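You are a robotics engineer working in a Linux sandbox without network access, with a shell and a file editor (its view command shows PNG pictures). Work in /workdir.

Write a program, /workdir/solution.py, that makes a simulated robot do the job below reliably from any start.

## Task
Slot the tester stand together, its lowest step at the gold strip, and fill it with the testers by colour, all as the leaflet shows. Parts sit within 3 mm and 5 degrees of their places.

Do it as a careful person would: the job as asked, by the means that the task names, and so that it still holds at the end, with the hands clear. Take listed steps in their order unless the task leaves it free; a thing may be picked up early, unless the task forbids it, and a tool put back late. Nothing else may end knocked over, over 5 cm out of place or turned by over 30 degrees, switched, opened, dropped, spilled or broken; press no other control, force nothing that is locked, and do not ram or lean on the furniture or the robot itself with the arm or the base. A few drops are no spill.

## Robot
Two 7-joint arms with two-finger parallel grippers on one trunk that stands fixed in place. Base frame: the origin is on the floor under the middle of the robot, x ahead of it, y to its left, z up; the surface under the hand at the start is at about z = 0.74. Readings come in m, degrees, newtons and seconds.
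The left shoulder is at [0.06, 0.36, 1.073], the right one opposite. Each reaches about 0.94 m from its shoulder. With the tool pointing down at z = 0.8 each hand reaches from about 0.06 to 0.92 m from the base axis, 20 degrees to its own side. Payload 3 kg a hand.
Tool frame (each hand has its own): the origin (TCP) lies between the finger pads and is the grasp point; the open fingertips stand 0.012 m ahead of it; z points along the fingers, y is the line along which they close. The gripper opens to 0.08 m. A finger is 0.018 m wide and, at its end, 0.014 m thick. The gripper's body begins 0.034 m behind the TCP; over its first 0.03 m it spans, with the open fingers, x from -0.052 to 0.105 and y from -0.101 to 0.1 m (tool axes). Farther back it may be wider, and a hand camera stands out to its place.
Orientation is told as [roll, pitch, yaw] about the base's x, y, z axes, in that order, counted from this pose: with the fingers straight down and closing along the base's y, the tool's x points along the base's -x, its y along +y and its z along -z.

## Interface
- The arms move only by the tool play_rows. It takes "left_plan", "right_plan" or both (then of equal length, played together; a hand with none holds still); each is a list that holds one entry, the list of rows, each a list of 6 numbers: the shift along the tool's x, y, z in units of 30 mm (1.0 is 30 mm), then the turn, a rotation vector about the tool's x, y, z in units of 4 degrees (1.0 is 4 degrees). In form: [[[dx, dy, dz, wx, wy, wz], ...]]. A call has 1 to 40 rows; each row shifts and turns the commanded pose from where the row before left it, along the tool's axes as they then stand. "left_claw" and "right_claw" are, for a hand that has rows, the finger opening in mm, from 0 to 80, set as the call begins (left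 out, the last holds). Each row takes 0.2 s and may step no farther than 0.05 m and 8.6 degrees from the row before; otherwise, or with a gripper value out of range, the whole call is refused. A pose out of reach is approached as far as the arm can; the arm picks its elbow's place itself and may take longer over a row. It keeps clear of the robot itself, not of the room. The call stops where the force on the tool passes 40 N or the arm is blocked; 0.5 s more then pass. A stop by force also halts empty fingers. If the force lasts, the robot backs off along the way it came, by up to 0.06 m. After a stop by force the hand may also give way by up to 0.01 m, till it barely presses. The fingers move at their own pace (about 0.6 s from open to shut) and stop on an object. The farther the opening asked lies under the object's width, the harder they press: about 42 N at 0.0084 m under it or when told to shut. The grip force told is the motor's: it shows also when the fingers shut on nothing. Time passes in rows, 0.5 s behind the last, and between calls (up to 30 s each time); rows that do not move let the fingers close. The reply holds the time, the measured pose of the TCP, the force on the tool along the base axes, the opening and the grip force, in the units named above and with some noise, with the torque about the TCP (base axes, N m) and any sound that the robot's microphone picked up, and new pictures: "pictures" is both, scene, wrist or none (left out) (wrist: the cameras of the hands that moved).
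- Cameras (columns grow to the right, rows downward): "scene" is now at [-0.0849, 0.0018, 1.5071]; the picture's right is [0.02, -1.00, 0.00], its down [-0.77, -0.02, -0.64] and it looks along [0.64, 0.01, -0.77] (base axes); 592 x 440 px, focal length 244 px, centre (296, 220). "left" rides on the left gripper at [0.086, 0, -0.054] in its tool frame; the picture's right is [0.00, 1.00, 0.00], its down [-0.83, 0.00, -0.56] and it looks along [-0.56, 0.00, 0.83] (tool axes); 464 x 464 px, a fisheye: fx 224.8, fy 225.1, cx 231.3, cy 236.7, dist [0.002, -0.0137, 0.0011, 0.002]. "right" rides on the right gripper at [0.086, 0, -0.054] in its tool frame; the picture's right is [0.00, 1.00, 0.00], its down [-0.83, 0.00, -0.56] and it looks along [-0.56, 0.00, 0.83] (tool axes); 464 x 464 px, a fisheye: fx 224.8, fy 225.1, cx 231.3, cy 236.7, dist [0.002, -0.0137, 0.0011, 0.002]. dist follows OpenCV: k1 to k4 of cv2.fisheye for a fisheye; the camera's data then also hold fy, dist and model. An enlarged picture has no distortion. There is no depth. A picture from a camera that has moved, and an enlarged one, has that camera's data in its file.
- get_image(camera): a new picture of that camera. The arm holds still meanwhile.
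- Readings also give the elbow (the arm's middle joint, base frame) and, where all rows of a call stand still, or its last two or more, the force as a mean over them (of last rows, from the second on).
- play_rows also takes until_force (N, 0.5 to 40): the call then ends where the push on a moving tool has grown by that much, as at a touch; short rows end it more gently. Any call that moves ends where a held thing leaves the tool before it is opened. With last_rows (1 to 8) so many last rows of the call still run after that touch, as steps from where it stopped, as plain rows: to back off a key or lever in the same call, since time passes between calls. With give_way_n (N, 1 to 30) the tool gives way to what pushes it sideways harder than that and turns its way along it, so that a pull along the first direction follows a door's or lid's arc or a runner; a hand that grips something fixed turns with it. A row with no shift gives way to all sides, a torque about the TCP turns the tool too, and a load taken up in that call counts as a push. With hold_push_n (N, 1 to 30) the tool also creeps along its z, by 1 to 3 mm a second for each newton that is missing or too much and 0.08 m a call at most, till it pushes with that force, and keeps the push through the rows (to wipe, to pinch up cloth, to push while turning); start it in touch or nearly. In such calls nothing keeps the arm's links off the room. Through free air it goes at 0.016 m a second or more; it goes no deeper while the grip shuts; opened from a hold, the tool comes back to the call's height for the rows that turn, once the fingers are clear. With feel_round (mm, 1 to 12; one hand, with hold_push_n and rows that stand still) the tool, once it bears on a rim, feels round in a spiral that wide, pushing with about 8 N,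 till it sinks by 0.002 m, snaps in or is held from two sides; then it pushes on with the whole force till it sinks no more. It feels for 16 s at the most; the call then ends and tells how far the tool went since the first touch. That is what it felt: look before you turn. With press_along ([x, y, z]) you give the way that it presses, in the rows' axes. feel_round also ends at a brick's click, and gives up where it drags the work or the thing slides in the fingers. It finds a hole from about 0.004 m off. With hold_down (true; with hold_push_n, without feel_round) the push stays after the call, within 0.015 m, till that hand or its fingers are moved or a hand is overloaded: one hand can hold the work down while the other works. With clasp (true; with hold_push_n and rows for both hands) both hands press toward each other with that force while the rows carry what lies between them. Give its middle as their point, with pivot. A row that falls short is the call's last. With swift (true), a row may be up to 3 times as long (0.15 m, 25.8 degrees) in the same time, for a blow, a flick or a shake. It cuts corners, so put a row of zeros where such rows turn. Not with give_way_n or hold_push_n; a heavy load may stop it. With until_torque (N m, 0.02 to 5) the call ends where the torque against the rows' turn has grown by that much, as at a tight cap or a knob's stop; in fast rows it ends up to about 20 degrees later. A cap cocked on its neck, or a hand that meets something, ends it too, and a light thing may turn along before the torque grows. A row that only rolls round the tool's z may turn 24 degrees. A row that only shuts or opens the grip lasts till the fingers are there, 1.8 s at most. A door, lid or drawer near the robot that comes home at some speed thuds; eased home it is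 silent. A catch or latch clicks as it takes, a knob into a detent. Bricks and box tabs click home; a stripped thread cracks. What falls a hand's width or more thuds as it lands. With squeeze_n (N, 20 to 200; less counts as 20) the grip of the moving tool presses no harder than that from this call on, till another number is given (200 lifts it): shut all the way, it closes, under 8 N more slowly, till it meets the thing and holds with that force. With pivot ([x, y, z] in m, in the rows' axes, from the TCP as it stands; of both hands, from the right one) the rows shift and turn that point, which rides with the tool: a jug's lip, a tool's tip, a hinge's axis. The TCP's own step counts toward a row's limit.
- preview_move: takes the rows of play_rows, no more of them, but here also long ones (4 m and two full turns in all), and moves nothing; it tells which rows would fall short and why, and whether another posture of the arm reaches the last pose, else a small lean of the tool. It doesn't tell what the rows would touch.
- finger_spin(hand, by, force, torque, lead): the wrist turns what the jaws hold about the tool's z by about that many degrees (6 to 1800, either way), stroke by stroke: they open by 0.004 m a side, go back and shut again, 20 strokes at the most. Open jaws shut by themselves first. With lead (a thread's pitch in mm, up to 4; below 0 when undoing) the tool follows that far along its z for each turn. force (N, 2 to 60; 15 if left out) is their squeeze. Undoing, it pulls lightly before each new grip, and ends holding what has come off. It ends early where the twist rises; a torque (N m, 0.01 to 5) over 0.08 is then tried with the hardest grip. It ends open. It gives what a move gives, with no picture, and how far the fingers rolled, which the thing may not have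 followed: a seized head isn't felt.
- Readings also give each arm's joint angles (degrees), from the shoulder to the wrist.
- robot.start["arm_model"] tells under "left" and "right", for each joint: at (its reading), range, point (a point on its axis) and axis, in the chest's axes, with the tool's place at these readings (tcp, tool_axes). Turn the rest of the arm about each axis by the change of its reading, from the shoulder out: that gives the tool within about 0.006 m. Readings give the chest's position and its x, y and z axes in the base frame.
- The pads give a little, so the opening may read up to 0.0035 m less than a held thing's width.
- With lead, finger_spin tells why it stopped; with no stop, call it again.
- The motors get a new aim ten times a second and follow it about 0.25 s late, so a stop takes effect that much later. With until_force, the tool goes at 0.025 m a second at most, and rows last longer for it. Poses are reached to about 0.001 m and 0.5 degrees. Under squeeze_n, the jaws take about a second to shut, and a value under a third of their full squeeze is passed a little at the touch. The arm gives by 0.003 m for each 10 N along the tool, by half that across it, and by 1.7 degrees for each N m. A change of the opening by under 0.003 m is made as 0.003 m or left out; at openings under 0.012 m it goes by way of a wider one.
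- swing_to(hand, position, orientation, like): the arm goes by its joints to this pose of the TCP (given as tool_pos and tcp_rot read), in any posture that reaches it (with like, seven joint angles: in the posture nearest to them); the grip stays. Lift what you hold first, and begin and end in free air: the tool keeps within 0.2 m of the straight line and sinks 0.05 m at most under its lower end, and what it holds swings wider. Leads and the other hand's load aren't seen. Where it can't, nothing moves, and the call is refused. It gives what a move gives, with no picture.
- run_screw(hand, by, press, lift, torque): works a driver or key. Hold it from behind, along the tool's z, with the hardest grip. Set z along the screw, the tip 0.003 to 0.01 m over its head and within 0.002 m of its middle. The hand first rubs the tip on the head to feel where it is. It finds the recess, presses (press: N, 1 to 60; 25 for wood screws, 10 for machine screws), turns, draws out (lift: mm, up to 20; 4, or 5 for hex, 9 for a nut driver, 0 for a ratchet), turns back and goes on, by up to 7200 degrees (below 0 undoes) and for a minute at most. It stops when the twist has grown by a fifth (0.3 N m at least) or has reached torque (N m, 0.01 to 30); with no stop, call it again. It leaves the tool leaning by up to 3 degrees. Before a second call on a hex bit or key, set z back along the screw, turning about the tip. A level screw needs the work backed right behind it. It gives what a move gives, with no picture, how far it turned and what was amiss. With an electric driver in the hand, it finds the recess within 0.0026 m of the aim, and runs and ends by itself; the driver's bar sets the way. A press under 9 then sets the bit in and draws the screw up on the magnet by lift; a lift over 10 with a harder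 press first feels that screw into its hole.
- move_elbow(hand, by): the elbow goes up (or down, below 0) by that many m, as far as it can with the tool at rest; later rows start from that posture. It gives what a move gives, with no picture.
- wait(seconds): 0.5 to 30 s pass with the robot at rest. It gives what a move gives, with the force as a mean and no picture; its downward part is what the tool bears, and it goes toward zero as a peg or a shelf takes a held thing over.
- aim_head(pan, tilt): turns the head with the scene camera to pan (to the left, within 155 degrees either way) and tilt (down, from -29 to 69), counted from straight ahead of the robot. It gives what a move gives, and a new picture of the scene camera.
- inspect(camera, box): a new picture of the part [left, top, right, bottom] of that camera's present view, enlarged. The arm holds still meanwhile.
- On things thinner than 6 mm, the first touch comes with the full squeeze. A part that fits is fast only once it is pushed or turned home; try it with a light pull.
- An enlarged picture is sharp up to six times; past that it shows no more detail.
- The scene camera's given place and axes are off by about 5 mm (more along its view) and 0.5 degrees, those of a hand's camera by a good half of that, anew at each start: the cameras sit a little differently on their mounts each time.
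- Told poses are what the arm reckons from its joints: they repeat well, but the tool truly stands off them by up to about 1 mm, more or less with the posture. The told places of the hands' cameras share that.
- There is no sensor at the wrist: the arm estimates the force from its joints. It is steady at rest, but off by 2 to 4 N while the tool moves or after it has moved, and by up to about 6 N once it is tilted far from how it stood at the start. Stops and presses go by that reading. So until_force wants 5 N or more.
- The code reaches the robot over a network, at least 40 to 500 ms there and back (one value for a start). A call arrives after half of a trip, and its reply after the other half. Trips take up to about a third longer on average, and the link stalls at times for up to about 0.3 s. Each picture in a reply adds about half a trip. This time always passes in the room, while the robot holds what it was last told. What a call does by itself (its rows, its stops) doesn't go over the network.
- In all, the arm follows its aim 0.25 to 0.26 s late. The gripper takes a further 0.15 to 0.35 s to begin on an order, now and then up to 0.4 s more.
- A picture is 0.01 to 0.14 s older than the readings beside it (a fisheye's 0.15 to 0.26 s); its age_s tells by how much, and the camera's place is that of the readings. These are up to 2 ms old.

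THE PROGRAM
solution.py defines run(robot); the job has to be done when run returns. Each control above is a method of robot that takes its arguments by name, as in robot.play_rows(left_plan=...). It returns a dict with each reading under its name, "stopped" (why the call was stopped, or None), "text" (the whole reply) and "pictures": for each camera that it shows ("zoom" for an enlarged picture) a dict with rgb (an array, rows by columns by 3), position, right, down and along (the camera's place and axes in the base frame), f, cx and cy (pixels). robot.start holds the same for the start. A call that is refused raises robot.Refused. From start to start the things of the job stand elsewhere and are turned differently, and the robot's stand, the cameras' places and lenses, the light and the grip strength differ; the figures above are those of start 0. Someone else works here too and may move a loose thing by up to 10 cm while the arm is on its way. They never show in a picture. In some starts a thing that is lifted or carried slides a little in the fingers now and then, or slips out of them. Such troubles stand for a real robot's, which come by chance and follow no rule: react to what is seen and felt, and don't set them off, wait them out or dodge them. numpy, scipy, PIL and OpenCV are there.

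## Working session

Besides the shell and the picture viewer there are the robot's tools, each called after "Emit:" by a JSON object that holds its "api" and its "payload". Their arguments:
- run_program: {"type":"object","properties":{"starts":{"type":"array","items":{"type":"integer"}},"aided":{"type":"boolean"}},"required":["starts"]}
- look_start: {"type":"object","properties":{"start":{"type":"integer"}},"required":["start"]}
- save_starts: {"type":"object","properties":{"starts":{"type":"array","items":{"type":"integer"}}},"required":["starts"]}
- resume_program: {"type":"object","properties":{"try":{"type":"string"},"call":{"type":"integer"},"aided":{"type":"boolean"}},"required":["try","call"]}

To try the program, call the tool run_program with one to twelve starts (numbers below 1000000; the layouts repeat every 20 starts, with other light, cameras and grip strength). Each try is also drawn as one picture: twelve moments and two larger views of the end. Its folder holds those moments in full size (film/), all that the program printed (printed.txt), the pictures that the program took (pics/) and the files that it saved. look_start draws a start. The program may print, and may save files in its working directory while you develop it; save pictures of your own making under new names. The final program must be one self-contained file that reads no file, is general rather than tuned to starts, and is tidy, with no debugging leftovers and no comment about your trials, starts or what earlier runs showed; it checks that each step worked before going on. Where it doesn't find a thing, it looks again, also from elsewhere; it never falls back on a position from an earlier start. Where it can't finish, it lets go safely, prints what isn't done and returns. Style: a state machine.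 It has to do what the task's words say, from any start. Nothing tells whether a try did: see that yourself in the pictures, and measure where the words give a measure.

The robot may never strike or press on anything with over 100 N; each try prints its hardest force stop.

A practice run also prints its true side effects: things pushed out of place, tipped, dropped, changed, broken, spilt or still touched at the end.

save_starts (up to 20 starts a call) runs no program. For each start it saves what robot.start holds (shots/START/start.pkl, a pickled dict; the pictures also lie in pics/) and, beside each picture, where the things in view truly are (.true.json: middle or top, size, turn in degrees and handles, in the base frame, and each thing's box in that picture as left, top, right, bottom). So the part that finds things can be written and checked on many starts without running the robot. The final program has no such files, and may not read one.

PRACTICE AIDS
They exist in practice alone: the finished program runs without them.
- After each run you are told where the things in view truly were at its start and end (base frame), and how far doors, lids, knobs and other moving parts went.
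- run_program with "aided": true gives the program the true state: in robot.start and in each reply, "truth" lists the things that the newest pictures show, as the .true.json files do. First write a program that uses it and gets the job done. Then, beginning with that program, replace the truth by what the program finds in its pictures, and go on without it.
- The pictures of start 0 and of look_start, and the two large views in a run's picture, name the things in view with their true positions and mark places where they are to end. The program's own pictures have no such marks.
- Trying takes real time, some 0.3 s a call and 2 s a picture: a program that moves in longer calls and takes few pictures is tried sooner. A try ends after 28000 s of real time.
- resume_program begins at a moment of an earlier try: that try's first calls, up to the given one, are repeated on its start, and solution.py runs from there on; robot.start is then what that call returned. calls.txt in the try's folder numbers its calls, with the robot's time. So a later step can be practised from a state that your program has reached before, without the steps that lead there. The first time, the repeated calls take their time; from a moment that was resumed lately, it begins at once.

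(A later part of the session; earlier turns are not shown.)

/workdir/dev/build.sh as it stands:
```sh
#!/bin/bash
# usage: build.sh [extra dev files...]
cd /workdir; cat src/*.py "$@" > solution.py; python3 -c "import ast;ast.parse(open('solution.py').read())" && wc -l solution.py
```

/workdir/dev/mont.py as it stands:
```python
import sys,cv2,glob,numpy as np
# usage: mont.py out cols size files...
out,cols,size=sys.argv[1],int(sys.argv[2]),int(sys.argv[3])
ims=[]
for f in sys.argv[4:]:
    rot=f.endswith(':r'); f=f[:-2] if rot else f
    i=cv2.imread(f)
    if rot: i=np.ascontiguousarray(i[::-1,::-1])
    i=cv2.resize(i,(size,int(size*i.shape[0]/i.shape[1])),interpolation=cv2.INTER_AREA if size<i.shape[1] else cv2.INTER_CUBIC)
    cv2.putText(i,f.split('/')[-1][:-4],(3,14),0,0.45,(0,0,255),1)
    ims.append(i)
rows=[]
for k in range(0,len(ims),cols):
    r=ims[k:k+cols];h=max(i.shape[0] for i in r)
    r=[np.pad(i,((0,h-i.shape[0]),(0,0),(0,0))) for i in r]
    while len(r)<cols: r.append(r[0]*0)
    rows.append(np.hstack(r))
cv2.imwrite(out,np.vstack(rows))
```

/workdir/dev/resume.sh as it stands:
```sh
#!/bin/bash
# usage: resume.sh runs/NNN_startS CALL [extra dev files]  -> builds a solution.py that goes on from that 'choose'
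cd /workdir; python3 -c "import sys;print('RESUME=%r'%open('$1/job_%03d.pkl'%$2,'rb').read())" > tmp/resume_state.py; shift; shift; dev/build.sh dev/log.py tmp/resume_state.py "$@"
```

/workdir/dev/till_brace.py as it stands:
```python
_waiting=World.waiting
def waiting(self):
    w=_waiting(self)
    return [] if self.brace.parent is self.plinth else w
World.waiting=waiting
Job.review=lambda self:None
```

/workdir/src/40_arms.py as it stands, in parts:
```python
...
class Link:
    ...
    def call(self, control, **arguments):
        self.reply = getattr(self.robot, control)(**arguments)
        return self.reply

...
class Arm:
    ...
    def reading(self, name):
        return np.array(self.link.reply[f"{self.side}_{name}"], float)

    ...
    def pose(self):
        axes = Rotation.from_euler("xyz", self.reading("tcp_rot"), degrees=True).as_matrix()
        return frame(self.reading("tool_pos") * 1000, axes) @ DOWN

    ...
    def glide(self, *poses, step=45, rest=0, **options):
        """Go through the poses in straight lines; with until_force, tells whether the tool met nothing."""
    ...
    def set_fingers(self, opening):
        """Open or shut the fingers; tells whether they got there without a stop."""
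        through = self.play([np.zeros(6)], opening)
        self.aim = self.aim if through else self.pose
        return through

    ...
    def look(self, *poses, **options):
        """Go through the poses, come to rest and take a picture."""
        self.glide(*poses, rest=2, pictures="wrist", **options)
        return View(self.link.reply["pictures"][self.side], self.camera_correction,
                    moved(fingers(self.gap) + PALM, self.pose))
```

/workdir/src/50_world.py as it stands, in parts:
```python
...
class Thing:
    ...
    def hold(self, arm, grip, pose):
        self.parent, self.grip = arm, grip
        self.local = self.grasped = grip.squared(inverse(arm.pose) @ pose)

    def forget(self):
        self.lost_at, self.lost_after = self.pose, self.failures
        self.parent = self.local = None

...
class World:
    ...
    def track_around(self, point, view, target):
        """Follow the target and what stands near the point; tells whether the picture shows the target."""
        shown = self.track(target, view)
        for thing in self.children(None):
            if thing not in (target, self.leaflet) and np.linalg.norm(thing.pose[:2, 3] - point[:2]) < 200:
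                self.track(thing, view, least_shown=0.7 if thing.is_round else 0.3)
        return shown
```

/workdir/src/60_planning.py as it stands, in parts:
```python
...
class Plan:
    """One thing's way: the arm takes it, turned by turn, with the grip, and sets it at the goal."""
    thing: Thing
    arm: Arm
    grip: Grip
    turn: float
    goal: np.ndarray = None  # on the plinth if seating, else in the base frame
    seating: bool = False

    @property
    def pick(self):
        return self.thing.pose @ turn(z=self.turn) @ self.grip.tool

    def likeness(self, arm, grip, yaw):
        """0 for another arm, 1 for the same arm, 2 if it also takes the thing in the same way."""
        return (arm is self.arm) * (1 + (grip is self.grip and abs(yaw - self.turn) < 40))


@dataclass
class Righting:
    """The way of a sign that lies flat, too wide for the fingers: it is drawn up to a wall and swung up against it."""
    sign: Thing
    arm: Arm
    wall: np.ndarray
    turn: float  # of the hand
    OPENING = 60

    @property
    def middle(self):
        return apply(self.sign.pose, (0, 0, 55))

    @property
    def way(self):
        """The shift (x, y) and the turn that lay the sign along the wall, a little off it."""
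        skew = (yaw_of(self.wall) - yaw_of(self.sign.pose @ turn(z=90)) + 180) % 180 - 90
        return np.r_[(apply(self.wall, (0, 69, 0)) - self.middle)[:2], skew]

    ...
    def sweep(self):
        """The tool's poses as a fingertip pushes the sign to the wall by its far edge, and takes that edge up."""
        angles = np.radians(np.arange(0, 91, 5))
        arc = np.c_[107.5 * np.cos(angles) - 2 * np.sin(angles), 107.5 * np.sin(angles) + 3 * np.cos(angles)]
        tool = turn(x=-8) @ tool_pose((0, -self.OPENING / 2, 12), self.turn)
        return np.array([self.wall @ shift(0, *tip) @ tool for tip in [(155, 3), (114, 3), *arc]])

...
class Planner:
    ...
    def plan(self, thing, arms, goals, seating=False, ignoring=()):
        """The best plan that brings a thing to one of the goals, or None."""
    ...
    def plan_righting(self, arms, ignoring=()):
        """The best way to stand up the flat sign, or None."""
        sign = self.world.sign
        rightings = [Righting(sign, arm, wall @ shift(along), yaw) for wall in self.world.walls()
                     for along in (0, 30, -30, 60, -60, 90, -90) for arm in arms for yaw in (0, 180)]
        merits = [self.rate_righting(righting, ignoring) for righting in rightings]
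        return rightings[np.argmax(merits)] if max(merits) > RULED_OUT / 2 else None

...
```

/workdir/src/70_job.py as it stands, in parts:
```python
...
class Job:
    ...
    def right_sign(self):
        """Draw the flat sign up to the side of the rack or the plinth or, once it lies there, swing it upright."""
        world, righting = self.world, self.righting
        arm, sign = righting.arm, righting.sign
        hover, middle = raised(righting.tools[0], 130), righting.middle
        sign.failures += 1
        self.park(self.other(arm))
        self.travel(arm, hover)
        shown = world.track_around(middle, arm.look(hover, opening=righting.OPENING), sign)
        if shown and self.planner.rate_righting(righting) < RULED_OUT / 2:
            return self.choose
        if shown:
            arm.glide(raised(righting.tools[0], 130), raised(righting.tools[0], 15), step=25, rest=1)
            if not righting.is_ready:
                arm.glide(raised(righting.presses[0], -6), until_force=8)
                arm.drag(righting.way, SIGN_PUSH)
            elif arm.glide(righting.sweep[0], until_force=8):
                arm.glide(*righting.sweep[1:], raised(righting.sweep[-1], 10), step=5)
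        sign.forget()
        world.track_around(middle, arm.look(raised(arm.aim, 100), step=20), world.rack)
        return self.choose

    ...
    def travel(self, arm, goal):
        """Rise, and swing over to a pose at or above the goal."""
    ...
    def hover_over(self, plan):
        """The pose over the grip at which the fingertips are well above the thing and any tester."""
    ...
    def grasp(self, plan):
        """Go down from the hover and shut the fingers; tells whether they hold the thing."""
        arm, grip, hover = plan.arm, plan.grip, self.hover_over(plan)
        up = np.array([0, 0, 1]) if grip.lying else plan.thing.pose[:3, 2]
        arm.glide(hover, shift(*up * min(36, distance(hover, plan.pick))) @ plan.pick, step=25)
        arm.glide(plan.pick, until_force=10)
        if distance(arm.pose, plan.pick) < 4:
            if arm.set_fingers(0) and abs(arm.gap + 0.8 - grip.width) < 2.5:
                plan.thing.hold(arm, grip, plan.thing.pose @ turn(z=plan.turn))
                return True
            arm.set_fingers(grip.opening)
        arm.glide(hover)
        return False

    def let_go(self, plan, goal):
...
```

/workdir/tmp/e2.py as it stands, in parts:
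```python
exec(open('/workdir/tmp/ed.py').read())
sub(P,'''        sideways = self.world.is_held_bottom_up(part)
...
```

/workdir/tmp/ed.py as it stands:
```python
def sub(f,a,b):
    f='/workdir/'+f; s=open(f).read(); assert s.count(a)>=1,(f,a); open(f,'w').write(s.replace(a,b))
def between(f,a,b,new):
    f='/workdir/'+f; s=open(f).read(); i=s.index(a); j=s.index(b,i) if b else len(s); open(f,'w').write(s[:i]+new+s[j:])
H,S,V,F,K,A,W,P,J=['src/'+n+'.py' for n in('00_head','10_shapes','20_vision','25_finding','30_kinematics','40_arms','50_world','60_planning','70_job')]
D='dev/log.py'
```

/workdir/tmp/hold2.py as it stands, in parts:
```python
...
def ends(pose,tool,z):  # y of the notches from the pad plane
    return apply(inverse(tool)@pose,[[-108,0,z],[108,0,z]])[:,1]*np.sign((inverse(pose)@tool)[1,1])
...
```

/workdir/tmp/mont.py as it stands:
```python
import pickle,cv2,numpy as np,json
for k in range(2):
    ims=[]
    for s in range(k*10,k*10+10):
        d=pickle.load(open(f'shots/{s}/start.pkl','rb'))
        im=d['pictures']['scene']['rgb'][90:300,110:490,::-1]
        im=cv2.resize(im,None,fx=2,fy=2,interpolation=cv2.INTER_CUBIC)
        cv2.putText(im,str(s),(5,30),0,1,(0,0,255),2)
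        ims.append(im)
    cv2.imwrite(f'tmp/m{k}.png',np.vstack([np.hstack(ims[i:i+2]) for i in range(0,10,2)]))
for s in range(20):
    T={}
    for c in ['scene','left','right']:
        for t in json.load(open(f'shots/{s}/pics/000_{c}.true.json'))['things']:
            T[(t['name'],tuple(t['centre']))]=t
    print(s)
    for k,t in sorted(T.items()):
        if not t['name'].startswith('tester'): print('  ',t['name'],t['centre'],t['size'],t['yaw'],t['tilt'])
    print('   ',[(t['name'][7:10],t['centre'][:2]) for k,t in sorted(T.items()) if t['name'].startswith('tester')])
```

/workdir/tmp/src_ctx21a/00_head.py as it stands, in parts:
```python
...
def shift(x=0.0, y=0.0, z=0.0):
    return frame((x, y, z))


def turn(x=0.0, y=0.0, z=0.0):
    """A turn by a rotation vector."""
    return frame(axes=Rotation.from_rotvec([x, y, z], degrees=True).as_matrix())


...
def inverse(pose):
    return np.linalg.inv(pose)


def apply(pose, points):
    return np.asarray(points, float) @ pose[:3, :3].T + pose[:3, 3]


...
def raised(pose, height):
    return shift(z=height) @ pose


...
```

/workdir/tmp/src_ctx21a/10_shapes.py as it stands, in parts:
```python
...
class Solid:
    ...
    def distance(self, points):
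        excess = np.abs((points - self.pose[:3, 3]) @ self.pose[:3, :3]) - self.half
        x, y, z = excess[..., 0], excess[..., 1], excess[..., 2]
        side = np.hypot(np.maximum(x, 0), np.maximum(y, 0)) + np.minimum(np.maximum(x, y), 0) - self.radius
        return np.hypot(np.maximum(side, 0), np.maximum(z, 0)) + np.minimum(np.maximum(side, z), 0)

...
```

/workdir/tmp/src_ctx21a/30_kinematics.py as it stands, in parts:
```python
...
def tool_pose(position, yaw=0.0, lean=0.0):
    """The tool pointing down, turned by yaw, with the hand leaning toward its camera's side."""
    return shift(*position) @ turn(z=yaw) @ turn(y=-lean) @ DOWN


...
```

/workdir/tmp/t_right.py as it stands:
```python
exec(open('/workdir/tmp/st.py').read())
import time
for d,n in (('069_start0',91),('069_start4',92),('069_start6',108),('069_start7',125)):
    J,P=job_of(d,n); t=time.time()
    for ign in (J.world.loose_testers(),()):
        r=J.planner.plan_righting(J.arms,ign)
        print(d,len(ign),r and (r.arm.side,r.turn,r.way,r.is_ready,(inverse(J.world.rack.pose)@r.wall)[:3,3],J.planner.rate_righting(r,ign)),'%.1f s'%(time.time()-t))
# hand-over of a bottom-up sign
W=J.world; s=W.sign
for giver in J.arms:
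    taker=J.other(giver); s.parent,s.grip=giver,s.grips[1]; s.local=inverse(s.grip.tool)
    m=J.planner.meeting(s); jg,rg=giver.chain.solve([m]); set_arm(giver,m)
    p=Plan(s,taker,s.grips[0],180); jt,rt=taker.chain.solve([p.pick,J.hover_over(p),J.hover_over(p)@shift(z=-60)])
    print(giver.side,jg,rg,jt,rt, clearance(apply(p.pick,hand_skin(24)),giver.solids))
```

```bash
cd /workdir && cat > dev/exp_flip.py <<'EOF'
def dev_setup(J):
    def exp():
        W=J.world; r=J.planner.plan_righting([J.right]); arm=r.arm
        J.travel(arm,raised(r.sweep[0],130)); arm.look(raised(r.sweep[0],130),opening=60)
        def tell(tag):
            rep=J.link.call('play_rows',right_plan=[[[0]*6]*2],pictures='both')
            T=rep['truth']['things'] if isinstance(rep['truth'],dict) else rep['truth']
            t=[x for x in T if 'sign' in x['name'] or 'brace' in x['name']]
            print(tag,'tip',(inverse(r.wall)@arm.pose@shift(0,30*(1 if (inverse(r.wall)@arm.pose)[1,1]>0 else -1),12))[:3,3],'F',arm.reading('contact_force'),[apply(inverse(r.wall),np.array(x.get('centre',x.get('middle')))*1000) for x in t])
        tool = turn(x=-8) @ tool_pose((0, -30, 12), r.turn)
        def at(a): return r.wall@shift(0,108*np.cos(np.radians(a))-np.interp(a,(0,45,90),(0,12,16)),107.5*np.sin(np.radians(a))+3*np.cos(np.radians(a)))@tool
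        arm.glide(raised(r.sweep[0],15),step=25,rest=1); arm.glide(r.sweep[0],until_force=8)
        last=-5
        for k in (30,60,90):
            arm.glide(*[at(a) for a in range(last+5,k+1,5)],step=10); tell(k); last=k
        arm.glide(raised(arm.aim,10),step=4); arm.glide(raised(arm.aim,60)); tell('free')
        return None
    J.survey=exp
EOF
dev/resume.sh runs/070_start4 120 dev/exp_flip.py
```

```text
2518 solution.py
```

Emit:
{"api": "resume_program", "payload": {"try": "070_start4", "call": 121, "aided": true}}

```text
start 4: the program ran to its end; ended at 227 s after 14 calls; force stops 0; side effects: none; picture: runs/072_start4/film.png
truly, at the start (base frame, m): stand plinth middle [0.592, -0.071, 0.753], turned -86.0 degrees; stepped cheek middle [0.632, -0.265, 0.82], turned -1.0 degrees; stepped cheek middle [0.631, -0.315, 0.82], turned -1.0 degrees; cross brace middle [0.629, -0.365, 0.766], turned -1.0 degrees; header sign middle [0.628, -0.415, 0.801], turned -1.0 degrees; tester pot middle [0.422, -0.031, 0.76], turned 132.0 degrees; tester pot middle [0.355, 0.161, 0.76], turned -76.0 degrees; tester pot middle [0.347, -0.376, 0.76], turned 179.0 degrees; pot shelf middle [0.604, 0.214, 0.746], turned 0.0 degrees; tester dropper middle [0.401, 0.284, 0.784], turned -179.0 degrees; tester dropper middle [0.407, -0.422, 0.784], turned -167.0 degrees; tester dropper middle [0.33, -0.268, 0.784], turned 80.0 degrees; tester dropper middle [0.373, 0.098, 0.784], turned -157.0 degrees; bottle shelf middle [0.567, 0.128, 0.746], turned -2.0 degrees; tester spray middle [0.424, -0.296, 0.784], turned 43.0 degrees; tester spray middle [0.353, -0.158, 0.784], turned 22.0 degrees
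truly, at the end (base frame, m): stand plinth middle [0.592, -0.071, 0.753], turned -86.0 degrees; stepped cheek middle [0.59, 0.037, 0.826], turned 4.0 degrees; stepped cheek middle [0.604, -0.179, 0.826], turned 4.0 degrees; cross brace middle [0.629, -0.359, 0.766], turned 0.0 degrees; header sign middle [0.687, -0.485, 0.743], turned 0.0 degrees; tester pot middle [0.422, -0.031, 0.76], turned 132.0 degrees; tester pot middle [0.355, 0.161, 0.76], turned -76.0 degrees; tester pot middle [0.347, -0.376, 0.76], turned 179.0 degrees; pot shelf middle [0.604, 0.214, 0.746], turned 0.0 degrees; tester dropper middle [0.401, 0.284, 0.784], turned -179.0 degrees; tester dropper middle [0.407, -0.422, 0.784], turned -167.0 degrees; tester dropper middle [0.33, -0.268, 0.784], turned 80.0 degrees; tester dropper middle [0.373, 0.098, 0.784], turned -157.0 degrees; bottle shelf middle [0.567, 0.128, 0.746], turned -2.0 degrees; tester spray middle [0.424, -0.296, 0.784], turned 43.0 degrees; tester spray middle [0.353, -0.158, 0.784], turned 22.0 degrees
30 tip [ 0.4 85.6 56.1] F [-0.4  1.3 -1.2] [array([ 60.8, -74.7,  26. ]), array([-0.1, 49.9,  3. ])]
60 tip [-0.3 40.7 93.6] F [-0.7  0.2 -0.7] [array([ 60.8, -74.7,  26. ]), array([-0.1, 49.9,  3. ])]
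90 tip [  0.6 -15.5 107.3] F [ 0.7  0.3 -0.1] [array([ 60.8, -74.7,  26. ]), array([-0.1, 49.9,  3. ])]
free tip [  0.1 -16.  176.9] F [ 0.   0.6 -0.2] [array([ 60.8, -74.7,  26. ]), array([-0.1, 49.9,  3. ])]
```

```bash
cd /workdir && python3 - <<'EOF'
s=open('dev/exp_flip.py').read()
s=s.replace("pictures='both')","pictures='wrist'); J.link.robot.inspect(camera='right',box=[90,200,370,400])")
s=s[:s.index('        last=-5')]+'''        for k in (0,3,6,8,10,12,14,17):
            arm.glide(at(k),step=10); tell(k)
        return None
    J.survey=exp
'''
open('dev/exp_flip2.py','w').write(s)
EOF
dev/resume.sh runs/070_start4 120 dev/exp_flip2.py
```

```text
2516 solution.py
```

Emit:
{"api": "resume_program", "payload": {"try": "070_start4", "call": 121, "aided": true}}

```text
start 4: the program ran to its end; ended at 230 s after 29 calls; force stops 0; side effects: stand sign is still touched; picture: runs/073_start4/film.png
truly, at the start (base frame, m): stand plinth middle [0.592, -0.071, 0.753], turned -86.0 degrees; stepped cheek middle [0.632, -0.265, 0.82], turned -1.0 degrees; stepped cheek middle [0.631, -0.315, 0.82], turned -1.0 degrees; cross brace middle [0.629, -0.365, 0.766], turned -1.0 degrees; header sign middle [0.628, -0.415, 0.801], turned -1.0 degrees; tester pot middle [0.422, -0.031, 0.76], turned 132.0 degrees; tester pot middle [0.355, 0.161, 0.76], turned -76.0 degrees; tester pot middle [0.347, -0.376, 0.76], turned 179.0 degrees; pot shelf middle [0.604, 0.214, 0.746], turned 0.0 degrees; tester dropper middle [0.401, 0.284, 0.784], turned -179.0 degrees; tester dropper middle [0.407, -0.422, 0.784], turned -167.0 degrees; tester dropper middle [0.33, -0.268, 0.784], turned 80.0 degrees; tester dropper middle [0.373, 0.098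, 0.784], turned -157.0 degrees; bottle shelf middle [0.567, 0.128, 0.746], turned -2.0 degrees; tester spray middle [0.424, -0.296, 0.784], turned 43.0 degrees; tester spray middle [0.353, -0.158, 0.784], turned 22.0 degrees
truly, at the end (base frame, m): stand plinth middle [0.592, -0.071, 0.753], turned -86.0 degrees; stepped cheek middle [0.59, 0.037, 0.826], turned 4.0 degrees; stepped cheek middle [0.604, -0.179, 0.826], turned 4.0 degrees; cross brace middle [0.629, -0.359, 0.766], turned 0.0 degrees; header sign middle [0.688, -0.482, 0.758], turned 0.0 degrees; tester pot middle [0.422, -0.031, 0.76], turned 132.0 degrees; tester pot middle [0.355, 0.161, 0.76], turned -76.0 degrees; tester pot middle [0.347, -0.376, 0.76], turned 179.0 degrees; pot shelf middle [0.604, 0.214, 0.746], turned 0.0 degrees; tester dropper middle [0.401, 0.284, 0.784], turned -179.0 degrees; tester dropper middle [0.407, -0.422, 0.784], turned -167.0 degrees; tester dropper middle [0.33, -0.268, 0.784], turned 80.0 degrees; tester dropper middle [0.373, 0.098, 0.784], turned -157.0 degrees; bottle shelf middle [0.567, 0.128, 0.746], turned -2.0 degrees; tester spray middle [0.424, -0.296, 0.784], turned 43.0 degrees; tester spray middle [0.353, -0.158, 0.784], turned 22.0 degrees
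0 tip [  0.3 109.6   2.8] F [ 0.4 -2.4  0.2] [array([ 60.7, -69.7,  26. ]), array([-0.2, 54.9,  3. ])]
3 tip [  0.1 107.3   8.8] F [ 1.3 -5.  -1.7] [array([ 60.8, -71.7,  26. ]), array([-0.2, 52.9,  6. ])]
6 tip [ -0.1 106.4  14.1] F [ 1.7 -4.6 -2.1] [array([ 60.8, -71.7,  26. ]), array([-0.1, 51.9,  8. ])]
8 tip [  0.1 105.5  17.7] F [ 0.8 -3.8 -1.6] [array([ 60.8, -72.7,  26. ]), array([-0.1, 51.9, 10. ])]
10 tip [ -0.1 104.5  21.3] F [ 0.1 -3.3 -2.6] [array([ 60.8, -72.7,  26. ]), array([-0.1, 50.9, 12. ])]
12 tip [ -0.3 103.4  25.7] F [ 0.3 -3.7 -2. ] [array([ 60.8, -72.7,  26. ]), array([-0.1, 49.9, 14. ])]
14 tip [ -0.2 101.4  29.7] F [ 0.6 -1.7 -2.2] [array([ 60.8, -73.7,  26. ]), array([-0.1, 48.9, 16. ])]
17 tip [-0.5 99.1 34.7] F [-0.4 -4.8 -0.6] [array([ 60.8, -74.7,  26. ]), array([-1. , 46.9, 18. ])]
```

```bash
cd /workdir && python3 dev/mont.py tmp/m.png 3 520 $(ls runs/073_start4/pics/*zoom.png | tail -8 | head -6)
```

```text
(no output)
```

View /workdir/tmp/m.png

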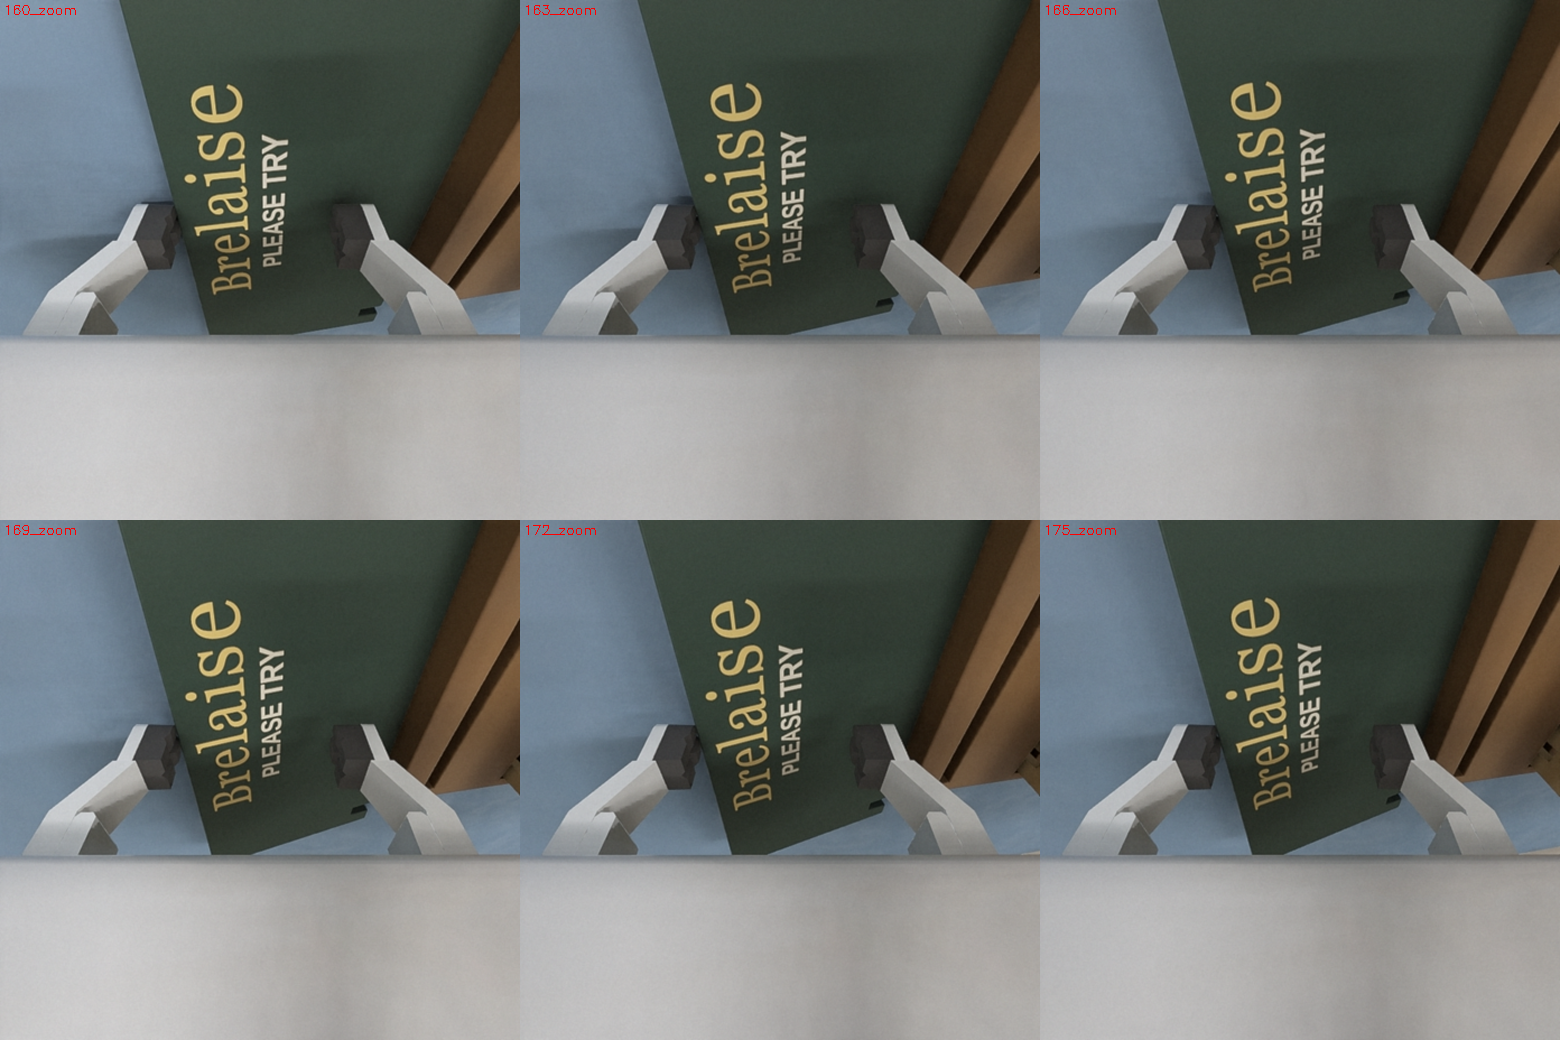

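```bash
cd /workdir && sed -i 's/for k in (0,3,6,8,10,12,14,17)/for k in (0,3,6,8,10,12,14,17,19,21,23,25,28,31,35,40)/; s/; J.link.robot.inspect(camera=.right.,box=\[90,200,370,400\])//' dev/exp_flip2.py && dev/resume.sh runs/070_start4 120 dev/exp_flip2.py
```

```text
2516 solution.py
```

Emit:
{"api": "resume_program", "payload": {"try": "070_start4", "call": 121, "aided": true}}

```text
start 4: the program ran to its end; ended at 244 s after 37 calls; force stops 0; side effects: none; picture: runs/074_start4/film.png
truly, at the start (base frame, m): stand plinth middle [0.592, -0.071, 0.753], turned -86.0 degrees; stepped cheek middle [0.632, -0.265, 0.82], turned -1.0 degrees; stepped cheek middle [0.631, -0.315, 0.82], turned -1.0 degrees; cross brace middle [0.629, -0.365, 0.766], turned -1.0 degrees; header sign middle [0.628, -0.415, 0.801], turned -1.0 degrees; tester pot middle [0.422, -0.031, 0.76], turned 132.0 degrees; tester pot middle [0.355, 0.161, 0.76], turned -76.0 degrees; tester pot middle [0.347, -0.376, 0.76], turned 179.0 degrees; pot shelf middle [0.604, 0.214, 0.746], turned 0.0 degrees; tester dropper middle [0.401, 0.284, 0.784], turned -179.0 degrees; tester dropper middle [0.407, -0.422, 0.784], turned -167.0 degrees; tester dropper middle [0.33, -0.268, 0.784], turned 80.0 degrees; tester dropper middle [0.373, 0.098, 0.784], turned -157.0 degrees; bottle shelf middle [0.567, 0.128, 0.746], turned -2.0 degrees; tester spray middle [0.424, -0.296, 0.784], turned 43.0 degrees; tester spray middle [0.353, -0.158, 0.784], turned 22.0 degrees
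truly, at the end (base frame, m): stand plinth middle [0.592, -0.071, 0.753], turned -86.0 degrees; stepped cheek middle [0.59, 0.037, 0.826], turned 4.0 degrees; stepped cheek middle [0.604, -0.179, 0.826], turned 4.0 degrees; cross brace middle [0.629, -0.359, 0.766], turned 0.0 degrees; header sign middle [0.688, -0.484, 0.743], turned 0.0 degrees; tester pot middle [0.422, -0.031, 0.76], turned 132.0 degrees; tester pot middle [0.355, 0.161, 0.76], turned -76.0 degrees; tester pot middle [0.347, -0.376, 0.76], turned 179.0 degrees; pot shelf middle [0.604, 0.214, 0.746], turned 0.0 degrees; tester dropper middle [0.401, 0.284, 0.784], turned -179.0 degrees; tester dropper middle [0.407, -0.422, 0.784], turned -167.0 degrees; tester dropper middle [0.33, -0.268, 0.784], turned 80.0 degrees; tester dropper middle [0.373, 0.098, 0.784], turned -157.0 degrees; bottle shelf middle [0.567, 0.128, 0.746], turned -2.0 degrees; tester spray middle [0.424, -0.296, 0.784], turned 43.0 degrees; tester spray middle [0.353, -0.158, 0.784], turned 22.0 degrees
0 tip [  0.  109.5   2.6] F [ 1.7 -3.2  0. ] [array([ 60.7, -69.7,  26. ]), array([ 0.8, 54.9,  3. ])]
3 tip [ -0.8 106.9   8.9] F [ 2.5 -4.1 -1.8] [array([ 60.8, -71.7,  26. ]), array([-0.2, 52.9,  6. ])]
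6 tip [ -0.9 106.5  14.3] F [ 1.7 -2.9 -2.3] [array([ 60.8, -71.7,  26. ]), array([-0.1, 51.9,  9. ])]
8 tip [ -0.6 105.4  17.9] F [ 2.2 -2.2 -2.1] [array([ 60.8, -72.7,  26. ]), array([-0.1, 50.9, 11. ])]
10 tip [ -0.6 104.2  22. ] F [ 2.1 -3.2 -1.8] [array([ 60.8, -72.7,  26. ]), array([-0.1, 50.9, 12. ])]
12 tip [ -0.4 103.3  25.9] F [-0.9 -2.6 -1.1] [array([ 60.8, -72.7,  26. ]), array([-0.1, 49.9, 14. ])]
14 tip [ -0.5 101.2  29.7] F [ 1.4 -2.5  0. ] [array([ 60.8, -73.7,  26. ]), array([-0.1, 48.9, 16. ])]
17 tip [-0.8 99.3 35.4] F [ 0.4 -3.3 -1. ] [array([ 60.8, -74.7,  26. ]), array([-0. , 46.9, 19. ])]
19 tip [ 0.3 95.8 38.1] F [ 1.7  1.4 -1.7] [array([ 60.8, -74.7,  26. ]), array([-1.1, 48.9,  3. ])]
21 tip [ 0.2 93.4 41.3] F [ 0.8 -0.3 -2.9] [array([ 60.8, -74.7,  26. ]), array([-1.1, 48.9,  3. ])]
23 tip [-0.7 93.9 44.4] F [-0.4  0.8 -1.8] [array([ 60.8, -74.7,  26. ]), array([-1.1, 48.9,  3. ])]
25 tip [-0.  91.6 48.3] F [ 0.4 -1.8 -2.9] [array([ 60.8, -74.7,  26. ]), array([-1.1, 48.9,  3. ])]
28 tip [-0.6 88.5 53.2] F [ 0.2 -0.4 -1.7] [array([ 60.8, -74.7,  26. ]), array([-1.1, 48.9,  3. ])]
31 tip [-0.2 85.  58.3] F [ 0.   1.2 -2.6] [array([ 60.8, -74.7,  26. ]), array([-1.1, 48.9,  3. ])]
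35 tip [-0.  79.5 64.3] F [-0.2  2.1 -1.6] [array([ 60.8, -74.7,  26. ]), array([-1.1, 48.9,  3. ])]
40 tip [-0.3 72.7 71.5] F [ 0.8 -0.9 -0.5] [array([ 60.8, -74.7,  26. ]), array([-1.1, 48.9,  3. ])]
```

```bash
cd /workdir && cat > dev/exp_flip3.py <<'EOF'
def dev_setup(J):
    def exp():
        W=J.world; r=J.planner.plan_righting([J.right]); arm=r.arm; wall=[r.wall]; last=[None]
        def tell(tag):
            rep=J.link.call('play_rows',right_plan=[[[0]*6]*2],pictures='both')
            T=rep['truth']['things'] if isinstance(rep['truth'],dict) else rep['truth']
            t=[x for x in T if 'sign' in x['name'] or 'brace' in x['name']]
            c=[apply(inverse(wall[0]),np.array(x.get('centre',x.get('middle')))*1000) for x in t]; last[0]=c
            print(tag,'tcp',(inverse(wall[0])@arm.pose)[:3,3],'F',arm.reading('contact_force'),c); return c[-1][2]
        def tip(a,h): return shift(0,108*np.cos(np.radians(a))-np.interp(a,(0,45,90),(0,9,12)),107.5*np.sin(np.radians(a))+h*np.cos(np.radians(a)))
        variants={
         'side':(lambda a: tip(a,0.7)@tool_pose((0,9,12),90),50),
         'follow':(lambda a: tip(a,3)@turn(x=-8+min(a,22))@tool_pose((0,-30,12),r.turn),60),
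         'sidefollow':(lambda a: tip(a,0.7)@turn(x=min(a,30))@tool_pose((0,9,12),90),50)}
        for name in VARIANTS:
            f,op=variants[name]; print(name)
            start=wall[0]@shift(y=25)@f(0)
            J.travel(arm,raised(start,130)); arm.look(raised(start,130),opening=op)
            arm.glide(raised(start,15),step=25,rest=1); arm.glide(start,until_force=8); prev=-3
            for k in (12,24,36,51,69,90):
                arm.glide(*[wall[0]@f(a) for a in range(prev+3,k+1,3)],step=10); prev=k
                if tell(k)<5: break
            arm.glide(raised(arm.aim,10),step=4); arm.glide(raised(arm.aim,80))
            if tell('free')>30: return None
            wall[0]=wall[0]@shift(y=last[0][0][1]+69.7)
        return None
    J.survey=exp
VARIANTS=['side','follow','sidefollow']
EOF
dev/resume.sh runs/070_start4 120 dev/exp_flip3.py
```

```text
2528 solution.py
```

Emit:
{"api": "resume_program", "payload": {"try": "070_start4", "call": 121, "aided": true}}

```text
start 4: the program ran to its end; ended at 889 s after 235 calls; force stops 1, the hardest at 45 N; side effects: none; picture: runs/075_start4/film.png
truly, at the start (base frame, m): stand plinth middle [0.592, -0.071, 0.753], turned -86.0 degrees; stepped cheek middle [0.632, -0.265, 0.82], turned -1.0 degrees; stepped cheek middle [0.631, -0.315, 0.82], turned -1.0 degrees; cross brace middle [0.629, -0.365, 0.766], turned -1.0 degrees; header sign middle [0.628, -0.415, 0.801], turned -1.0 degrees; tester pot middle [0.422, -0.031, 0.76], turned 132.0 degrees; tester pot middle [0.355, 0.161, 0.76], turned -76.0 degrees; tester pot middle [0.347, -0.376, 0.76], turned 179.0 degrees; pot shelf middle [0.604, 0.214, 0.746], turned 0.0 degrees; tester dropper middle [0.401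, 0.284, 0.784], turned -179.0 degrees; tester dropper middle [0.407, -0.422, 0.784], turned -167.0 degrees; tester dropper middle [0.33, -0.268, 0.784], turned 80.0 degrees; tester dropper middle [0.373, 0.098, 0.784], turned -157.0 degrees; bottle shelf middle [0.567, 0.128, 0.746], turned -2.0 degrees; tester spray middle [0.424, -0.296, 0.784], turned 43.0 degrees; tester spray middle [0.353, -0.158, 0.784], turned 22.0 degrees
truly, at the end (base frame, m): stand plinth middle [0.59, -0.062, 0.753], turned -85.0 degrees; stepped cheek middle [0.585, 0.046, 0.826], turned 5.0 degrees; stepped cheek middle [0.604, -0.169, 0.826], turned 5.0 degrees; cross brace middle [0.627, -0.315, 0.766], turned 5.0 degrees; header sign middle [0.702, -0.434, 0.743], turned 5.0 degrees; tester pot middle [0.422, -0.031, 0.76], turned 132.0 degrees; tester pot middle [0.355, 0.161, 0.76], turned -76.0 degrees; tester pot middle [0.347, -0.376, 0.76], turned 179.0 degrees; pot shelf middle [0.604, 0.214, 0.746], turned 0.0 degrees; tester dropper middle [0.401, 0.284, 0.784], turned -179.0 degrees; tester dropper middle [0.407, -0.422, 0.784], turned -167.0 degrees; tester dropper middle [0.33, -0.268, 0.784], turned 80.0 degrees; tester dropper middle [0.373, 0.098, 0.784], turned -157.0 degrees; bottle shelf middle [0.567, 0.128, 0.746], turned -2.0 degrees; tester spray middle [0.424, -0.296, 0.784], turned 43.0 degrees; tester spray middle [0.353, -0.158, 0.784], turned 22.0 degrees
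side
12 tcp [  0.3 114.7  35.3] F [ 1.1 -3.6 -3.8] [array([ 60.8, -71.7,  26. ]), array([ 0.9, 51.9, 14. ])]
24 tcp [  0.1 103.   57.6] F [ 0.7 -4.7  0.1] [array([ 60.9, -76.7,  26. ]), array([ 1. , 43.9, 25. ])]
36 tcp [ 0.1 87.3 75.7] F [-0.2 -1.7 -0.3] [array([ 60.9, -78.7,  26. ]), array([ 0.3, 34.9, 36. ])]
51 tcp [-0.3 65.8 95.7] F [ 0.5  0.6 -1. ] [array([ 60.9, -78.7,  26. ]), array([ 0.5, 23.9, 46. ])]
69 tcp [  0.   37.1 112.4] F [ 0.1  0.2 -2. ] [array([ 60.9, -78.7,  26. ]), array([ 0.9,  8.9, 53. ])]
90 tcp [  0.1  -3.  119.8] F [ 0.   0.2 -1.3] [array([ 60.9, -78.7,  26. ]), array([  0.4, -12.1,  23. ])]
free tcp [  0.3  -2.9 209.8] F [ 0.5  0.9 -1.1] [array([ 60.9, -78.7,  26. ]), array([  0.4, -12.1,  23. ])]
follow
12 tcp [-0.4 74.  35.1] F [ 0.4 -2.7 -3.1] [array([ 62.2, -80.7,  26. ]), array([  1.9, -25.1,  26. ])]
24 tcp [ 0.4 62.2 51.1] F [-0.3 -4.6 -2.1] [array([ 63.4, -88.6,  26. ]), array([  4.1, -34. ,  31. ])]
36 tcp [ 0.  49.1 69.9] F [ 1.2 -5.4 -0.4] [array([ 63.6, -97.6,  26. ]), array([  4.3, -45. ,  40. ])]
51 tcp [-0.1 31.1 92.6] F [  1.7 -10.4   5.3] [array([  64.7, -101.6,   26. ]), array([  4.6, -56. ,  51. ])]
69 tcp [ -1.2  -3.2 112.9] F [  2.  -15.2  16.8] [array([  63.9, -110.6,   26. ]), array([  4.1, -79. ,  64. ])]
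Not done: cross brace, pot shelf, middle shelf, top shelf, header sign, pink spray, purple spray, teal spray, black spray, brown dropper, red dropper, orange dropper, blue dropper, white pot, yellow pot, green pot
```

```bash
cd /workdir; cat > tmp/e3.py <<'EOF'
exec(open('/workdir/tmp/ed.py').read())
between(P,'''    @property
    def sweep(self):''','''    @property
    def tools(self):''','''    @property
    def sweep(self):
        """The tool's poses as the fingers' sides push the sign to the wall and take its far edge up in an arc.

        The arc creeps toward the wall, which gives way. Once the sign leans on the fingers, they turn about a corner
        of one pad, so that the other passes over the edge, and go down to their grip.
        """
        side, angles = np.cos(np.radians(self.turn)), np.arange(0, 71, 5)
        arc = np.c_[108 * np.cos(np.radians(angles)) - np.minimum(angles / 5, 9),
                    np.clip(108 * np.sin(np.radians(angles)), 1, 96)]
        stations = [(*corner, 90, 0) for corner in [(150, 1), *arc]]
        stations += [(*arc[-1], yaw, tilt) for yaw, tilt in ((90, 22), (60, 22), (30, 22), (0, 22), (0, 0))]
        tool = tool_pose((9 * side, -self.OPENING / 2, 12), self.turn)
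        poses = [shift(-side * self.OPENING / 2, y, z) @ turn(z=side * yaw) @ turn(x=-tilt) @ tool
                 for y, z, yaw, tilt in stations]
        return self.wall @ np.array([*poses, shift(y=-10) @ turn(z=self.turn) @ self.sign.grips[0].tool])

    @property
    def grip(self):
        """The grip in which the sweep ends."""
        return self.sign.grips[int(self.sign.pose[:3, 2] @ self.wall[:3, 1] < 0)]

''')
sub(P,'OPENING = 60','OPENING = 50')
sub(J,'''                arm.glide(*righting.sweep[1:], raised(righting.sweep[-1], 10), step=5)
        sign.forget()
        world.track_around(middle, arm.look(raised(arm.aim, 100), step=20), world.rack)
''','''                arm.glide(*righting.sweep[1:], step=5)
                self.shut_on(sign, arm, righting.grip, arm.pose @ inverse(righting.grip.tool))
        if sign.parent is not arm:
            sign.forget()
        world.track_around(middle, arm.look(raised(arm.aim, 100), step=15), world.rack)
''')
sub(J,'''        if distance(arm.pose, plan.pick) < 4:
            if arm.set_fingers(0) and abs(arm.gap + 0.8 - grip.width) < 2.5:
                plan.thing.hold(arm, grip, plan.thing.pose @ turn(z=plan.turn))
                return True
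            arm.set_fingers(grip.opening)
        arm.glide(hover)
        return False
''','''        if distance(arm.pose, plan.pick) < 4 and self.shut_on(thing, arm, grip, thing.pose @ turn(z=plan.turn)):
            return True
        arm.glide(hover)
        return False

    def shut_on(self, thing, arm, grip, pose):
        """Shut the fingers on a thing at that pose; tells whether they hold it, and opens them again if not."""
        if arm.set_fingers(0) and abs(arm.gap + 0.8 - grip.width) < 2.5:
            thing.hold(arm, grip, pose)
            return True
        arm.set_fingers(grip.opening)
        return False
''')
sub(J,'''        arm, grip, hover = plan.arm, plan.grip, self.hover_over(plan)
        up = np.array([0, 0, 1]) if grip.lying else plan.thing.pose[:3, 2]''','''        arm, thing, grip, hover = plan.arm, plan.thing, plan.grip, self.hover_over(plan)
        up = np.array([0, 0, 1]) if grip.lying else thing.pose[:3, 2]''')
EOF
python3 tmp/e3.py; echo "MOST_FAILURES=5" >> dev/till_brace.py; dev/build.sh; python3 tmp/t_right.py 2>&1 | head -8; dev/resume.sh runs/069_start4 92 dev/till_brace.py
```

```text
2399 solution.py
069_start0 11 ('right', 180, array([ -0.5, -34.4,  -0.5]), np.False_, array([  0., -95., -20.]), np.float64(1.5703637291006314)) 1.4 s
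069_start0 0 None 2.7 s
069_start4 11 ('right', 180, array([ 10.9, -47.7,   0.1]), np.False_, array([ 60., -95., -20.]), np.float64(1.2186280075180667)) 1.0 s
069_start4 0 ('right', 180, array([ 10.9, -47.7,   0.1]), np.False_, array([ 60., -95., -20.]), np.float64(1.2186280075180667)) 2.3 s
069_start6 11 ('right', 180, array([ -5.1, -28.4,  -3.3]), np.False_, array([ -0., -95., -20.]), np.float64(1.6367058742817373)) 1.3 s
069_start6 0 None 2.6 s
069_start7 11 ('right', 180, array([ -8.5, -10.3,   0.9]), np.True_, array([ -0., -95., -20.]), np.float64(3.6409609934198848)) 1.2 s
069_start7 0 ('right', 180, array([ -8.5, -10.3,   0.9]), np.True_, array([ -0., -95., -20.]), np.float64(3.6409609934198848)) 2.8 s
2528 solution.py
```

Emit:
{"api": "resume_program", "payload": {"try": "069_start4", "call": 92, "aided": true}}

```text
start 4: the program ran to its end; ended at 455 s after 101 calls; force stops 0; side effects: none; picture: runs/076_start4/film.png
truly, at the start (base frame, m): stand plinth middle [0.592, -0.071, 0.753], turned -86.0 degrees; stepped cheek middle [0.632, -0.265, 0.82], turned -1.0 degrees; stepped cheek middle [0.631, -0.315, 0.82], turned -1.0 degrees; cross brace middle [0.629, -0.365, 0.766], turned -1.0 degrees; header sign middle [0.628, -0.415, 0.801], turned -1.0 degrees; tester pot middle [0.422, -0.031, 0.76], turned 132.0 degrees; tester pot middle [0.355, 0.161, 0.76], turned -76.0 degrees; tester pot middle [0.347, -0.376, 0.76], turned 179.0 degrees; pot shelf middle [0.604, 0.214, 0.746], turned 0.0 degrees; tester dropper middle [0.401, 0.284, 0.784], turned -179.0 degrees; tester dropper middle [0.407, -0.422, 0.784], turned -167.0 degrees; tester dropper middle [0.33, -0.268, 0.784], turned 80.0 degrees; tester dropper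 middle [0.373, 0.098, 0.784], turned -157.0 degrees; bottle shelf middle [0.567, 0.128, 0.746], turned -2.0 degrees; tester spray middle [0.424, -0.296, 0.784], turned 43.0 degrees; tester spray middle [0.353, -0.158, 0.784], turned 22.0 degrees
truly, at the end (base frame, m): stand plinth middle [0.592, -0.071, 0.753], turned -86.0 degrees; stepped cheek middle [0.59, 0.037, 0.826], turned 4.0 degrees; stepped cheek middle [0.604, -0.179, 0.826], turned 4.0 degrees; cross brace middle [0.629, -0.35, 0.766], turned -1.0 degrees; header sign middle [0.643, -0.501, 0.795], turned 0.0 degrees; tester pot middle [0.422, -0.031, 0.76], turned 132.0 degrees; tester pot middle [0.355, 0.161, 0.76], turned -76.0 degrees; tester pot middle [0.347, -0.376, 0.76], turned 179.0 degrees; pot shelf middle [0.604, 0.214, 0.746], turned 0.0 degrees; tester dropper middle [0.401, 0.284, 0.784], turned -179.0 degrees; tester dropper middle [0.407, -0.422, 0.784], turned -167.0 degrees; tester dropper middle [0.33, -0.268, 0.784], turned 80.0 degrees; tester dropper middle [0.373, 0.098, 0.784], turned -157.0 degrees; bottle shelf middle [0.567, 0.128, 0.746], turned -2.0 degrees; tester spray middle [0.424, -0.296, 0.784], turned 43.0 degrees; tester spray middle [0.353, -0.158, 0.784], turned 22.0 degrees
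Not done: cross brace, pot shelf, middle shelf, top shelf, header sign, pink spray, purple spray, teal spray, black spray, brown dropper, red dropper, orange dropper, blue dropper, white pot, yellow pot, green pot
```

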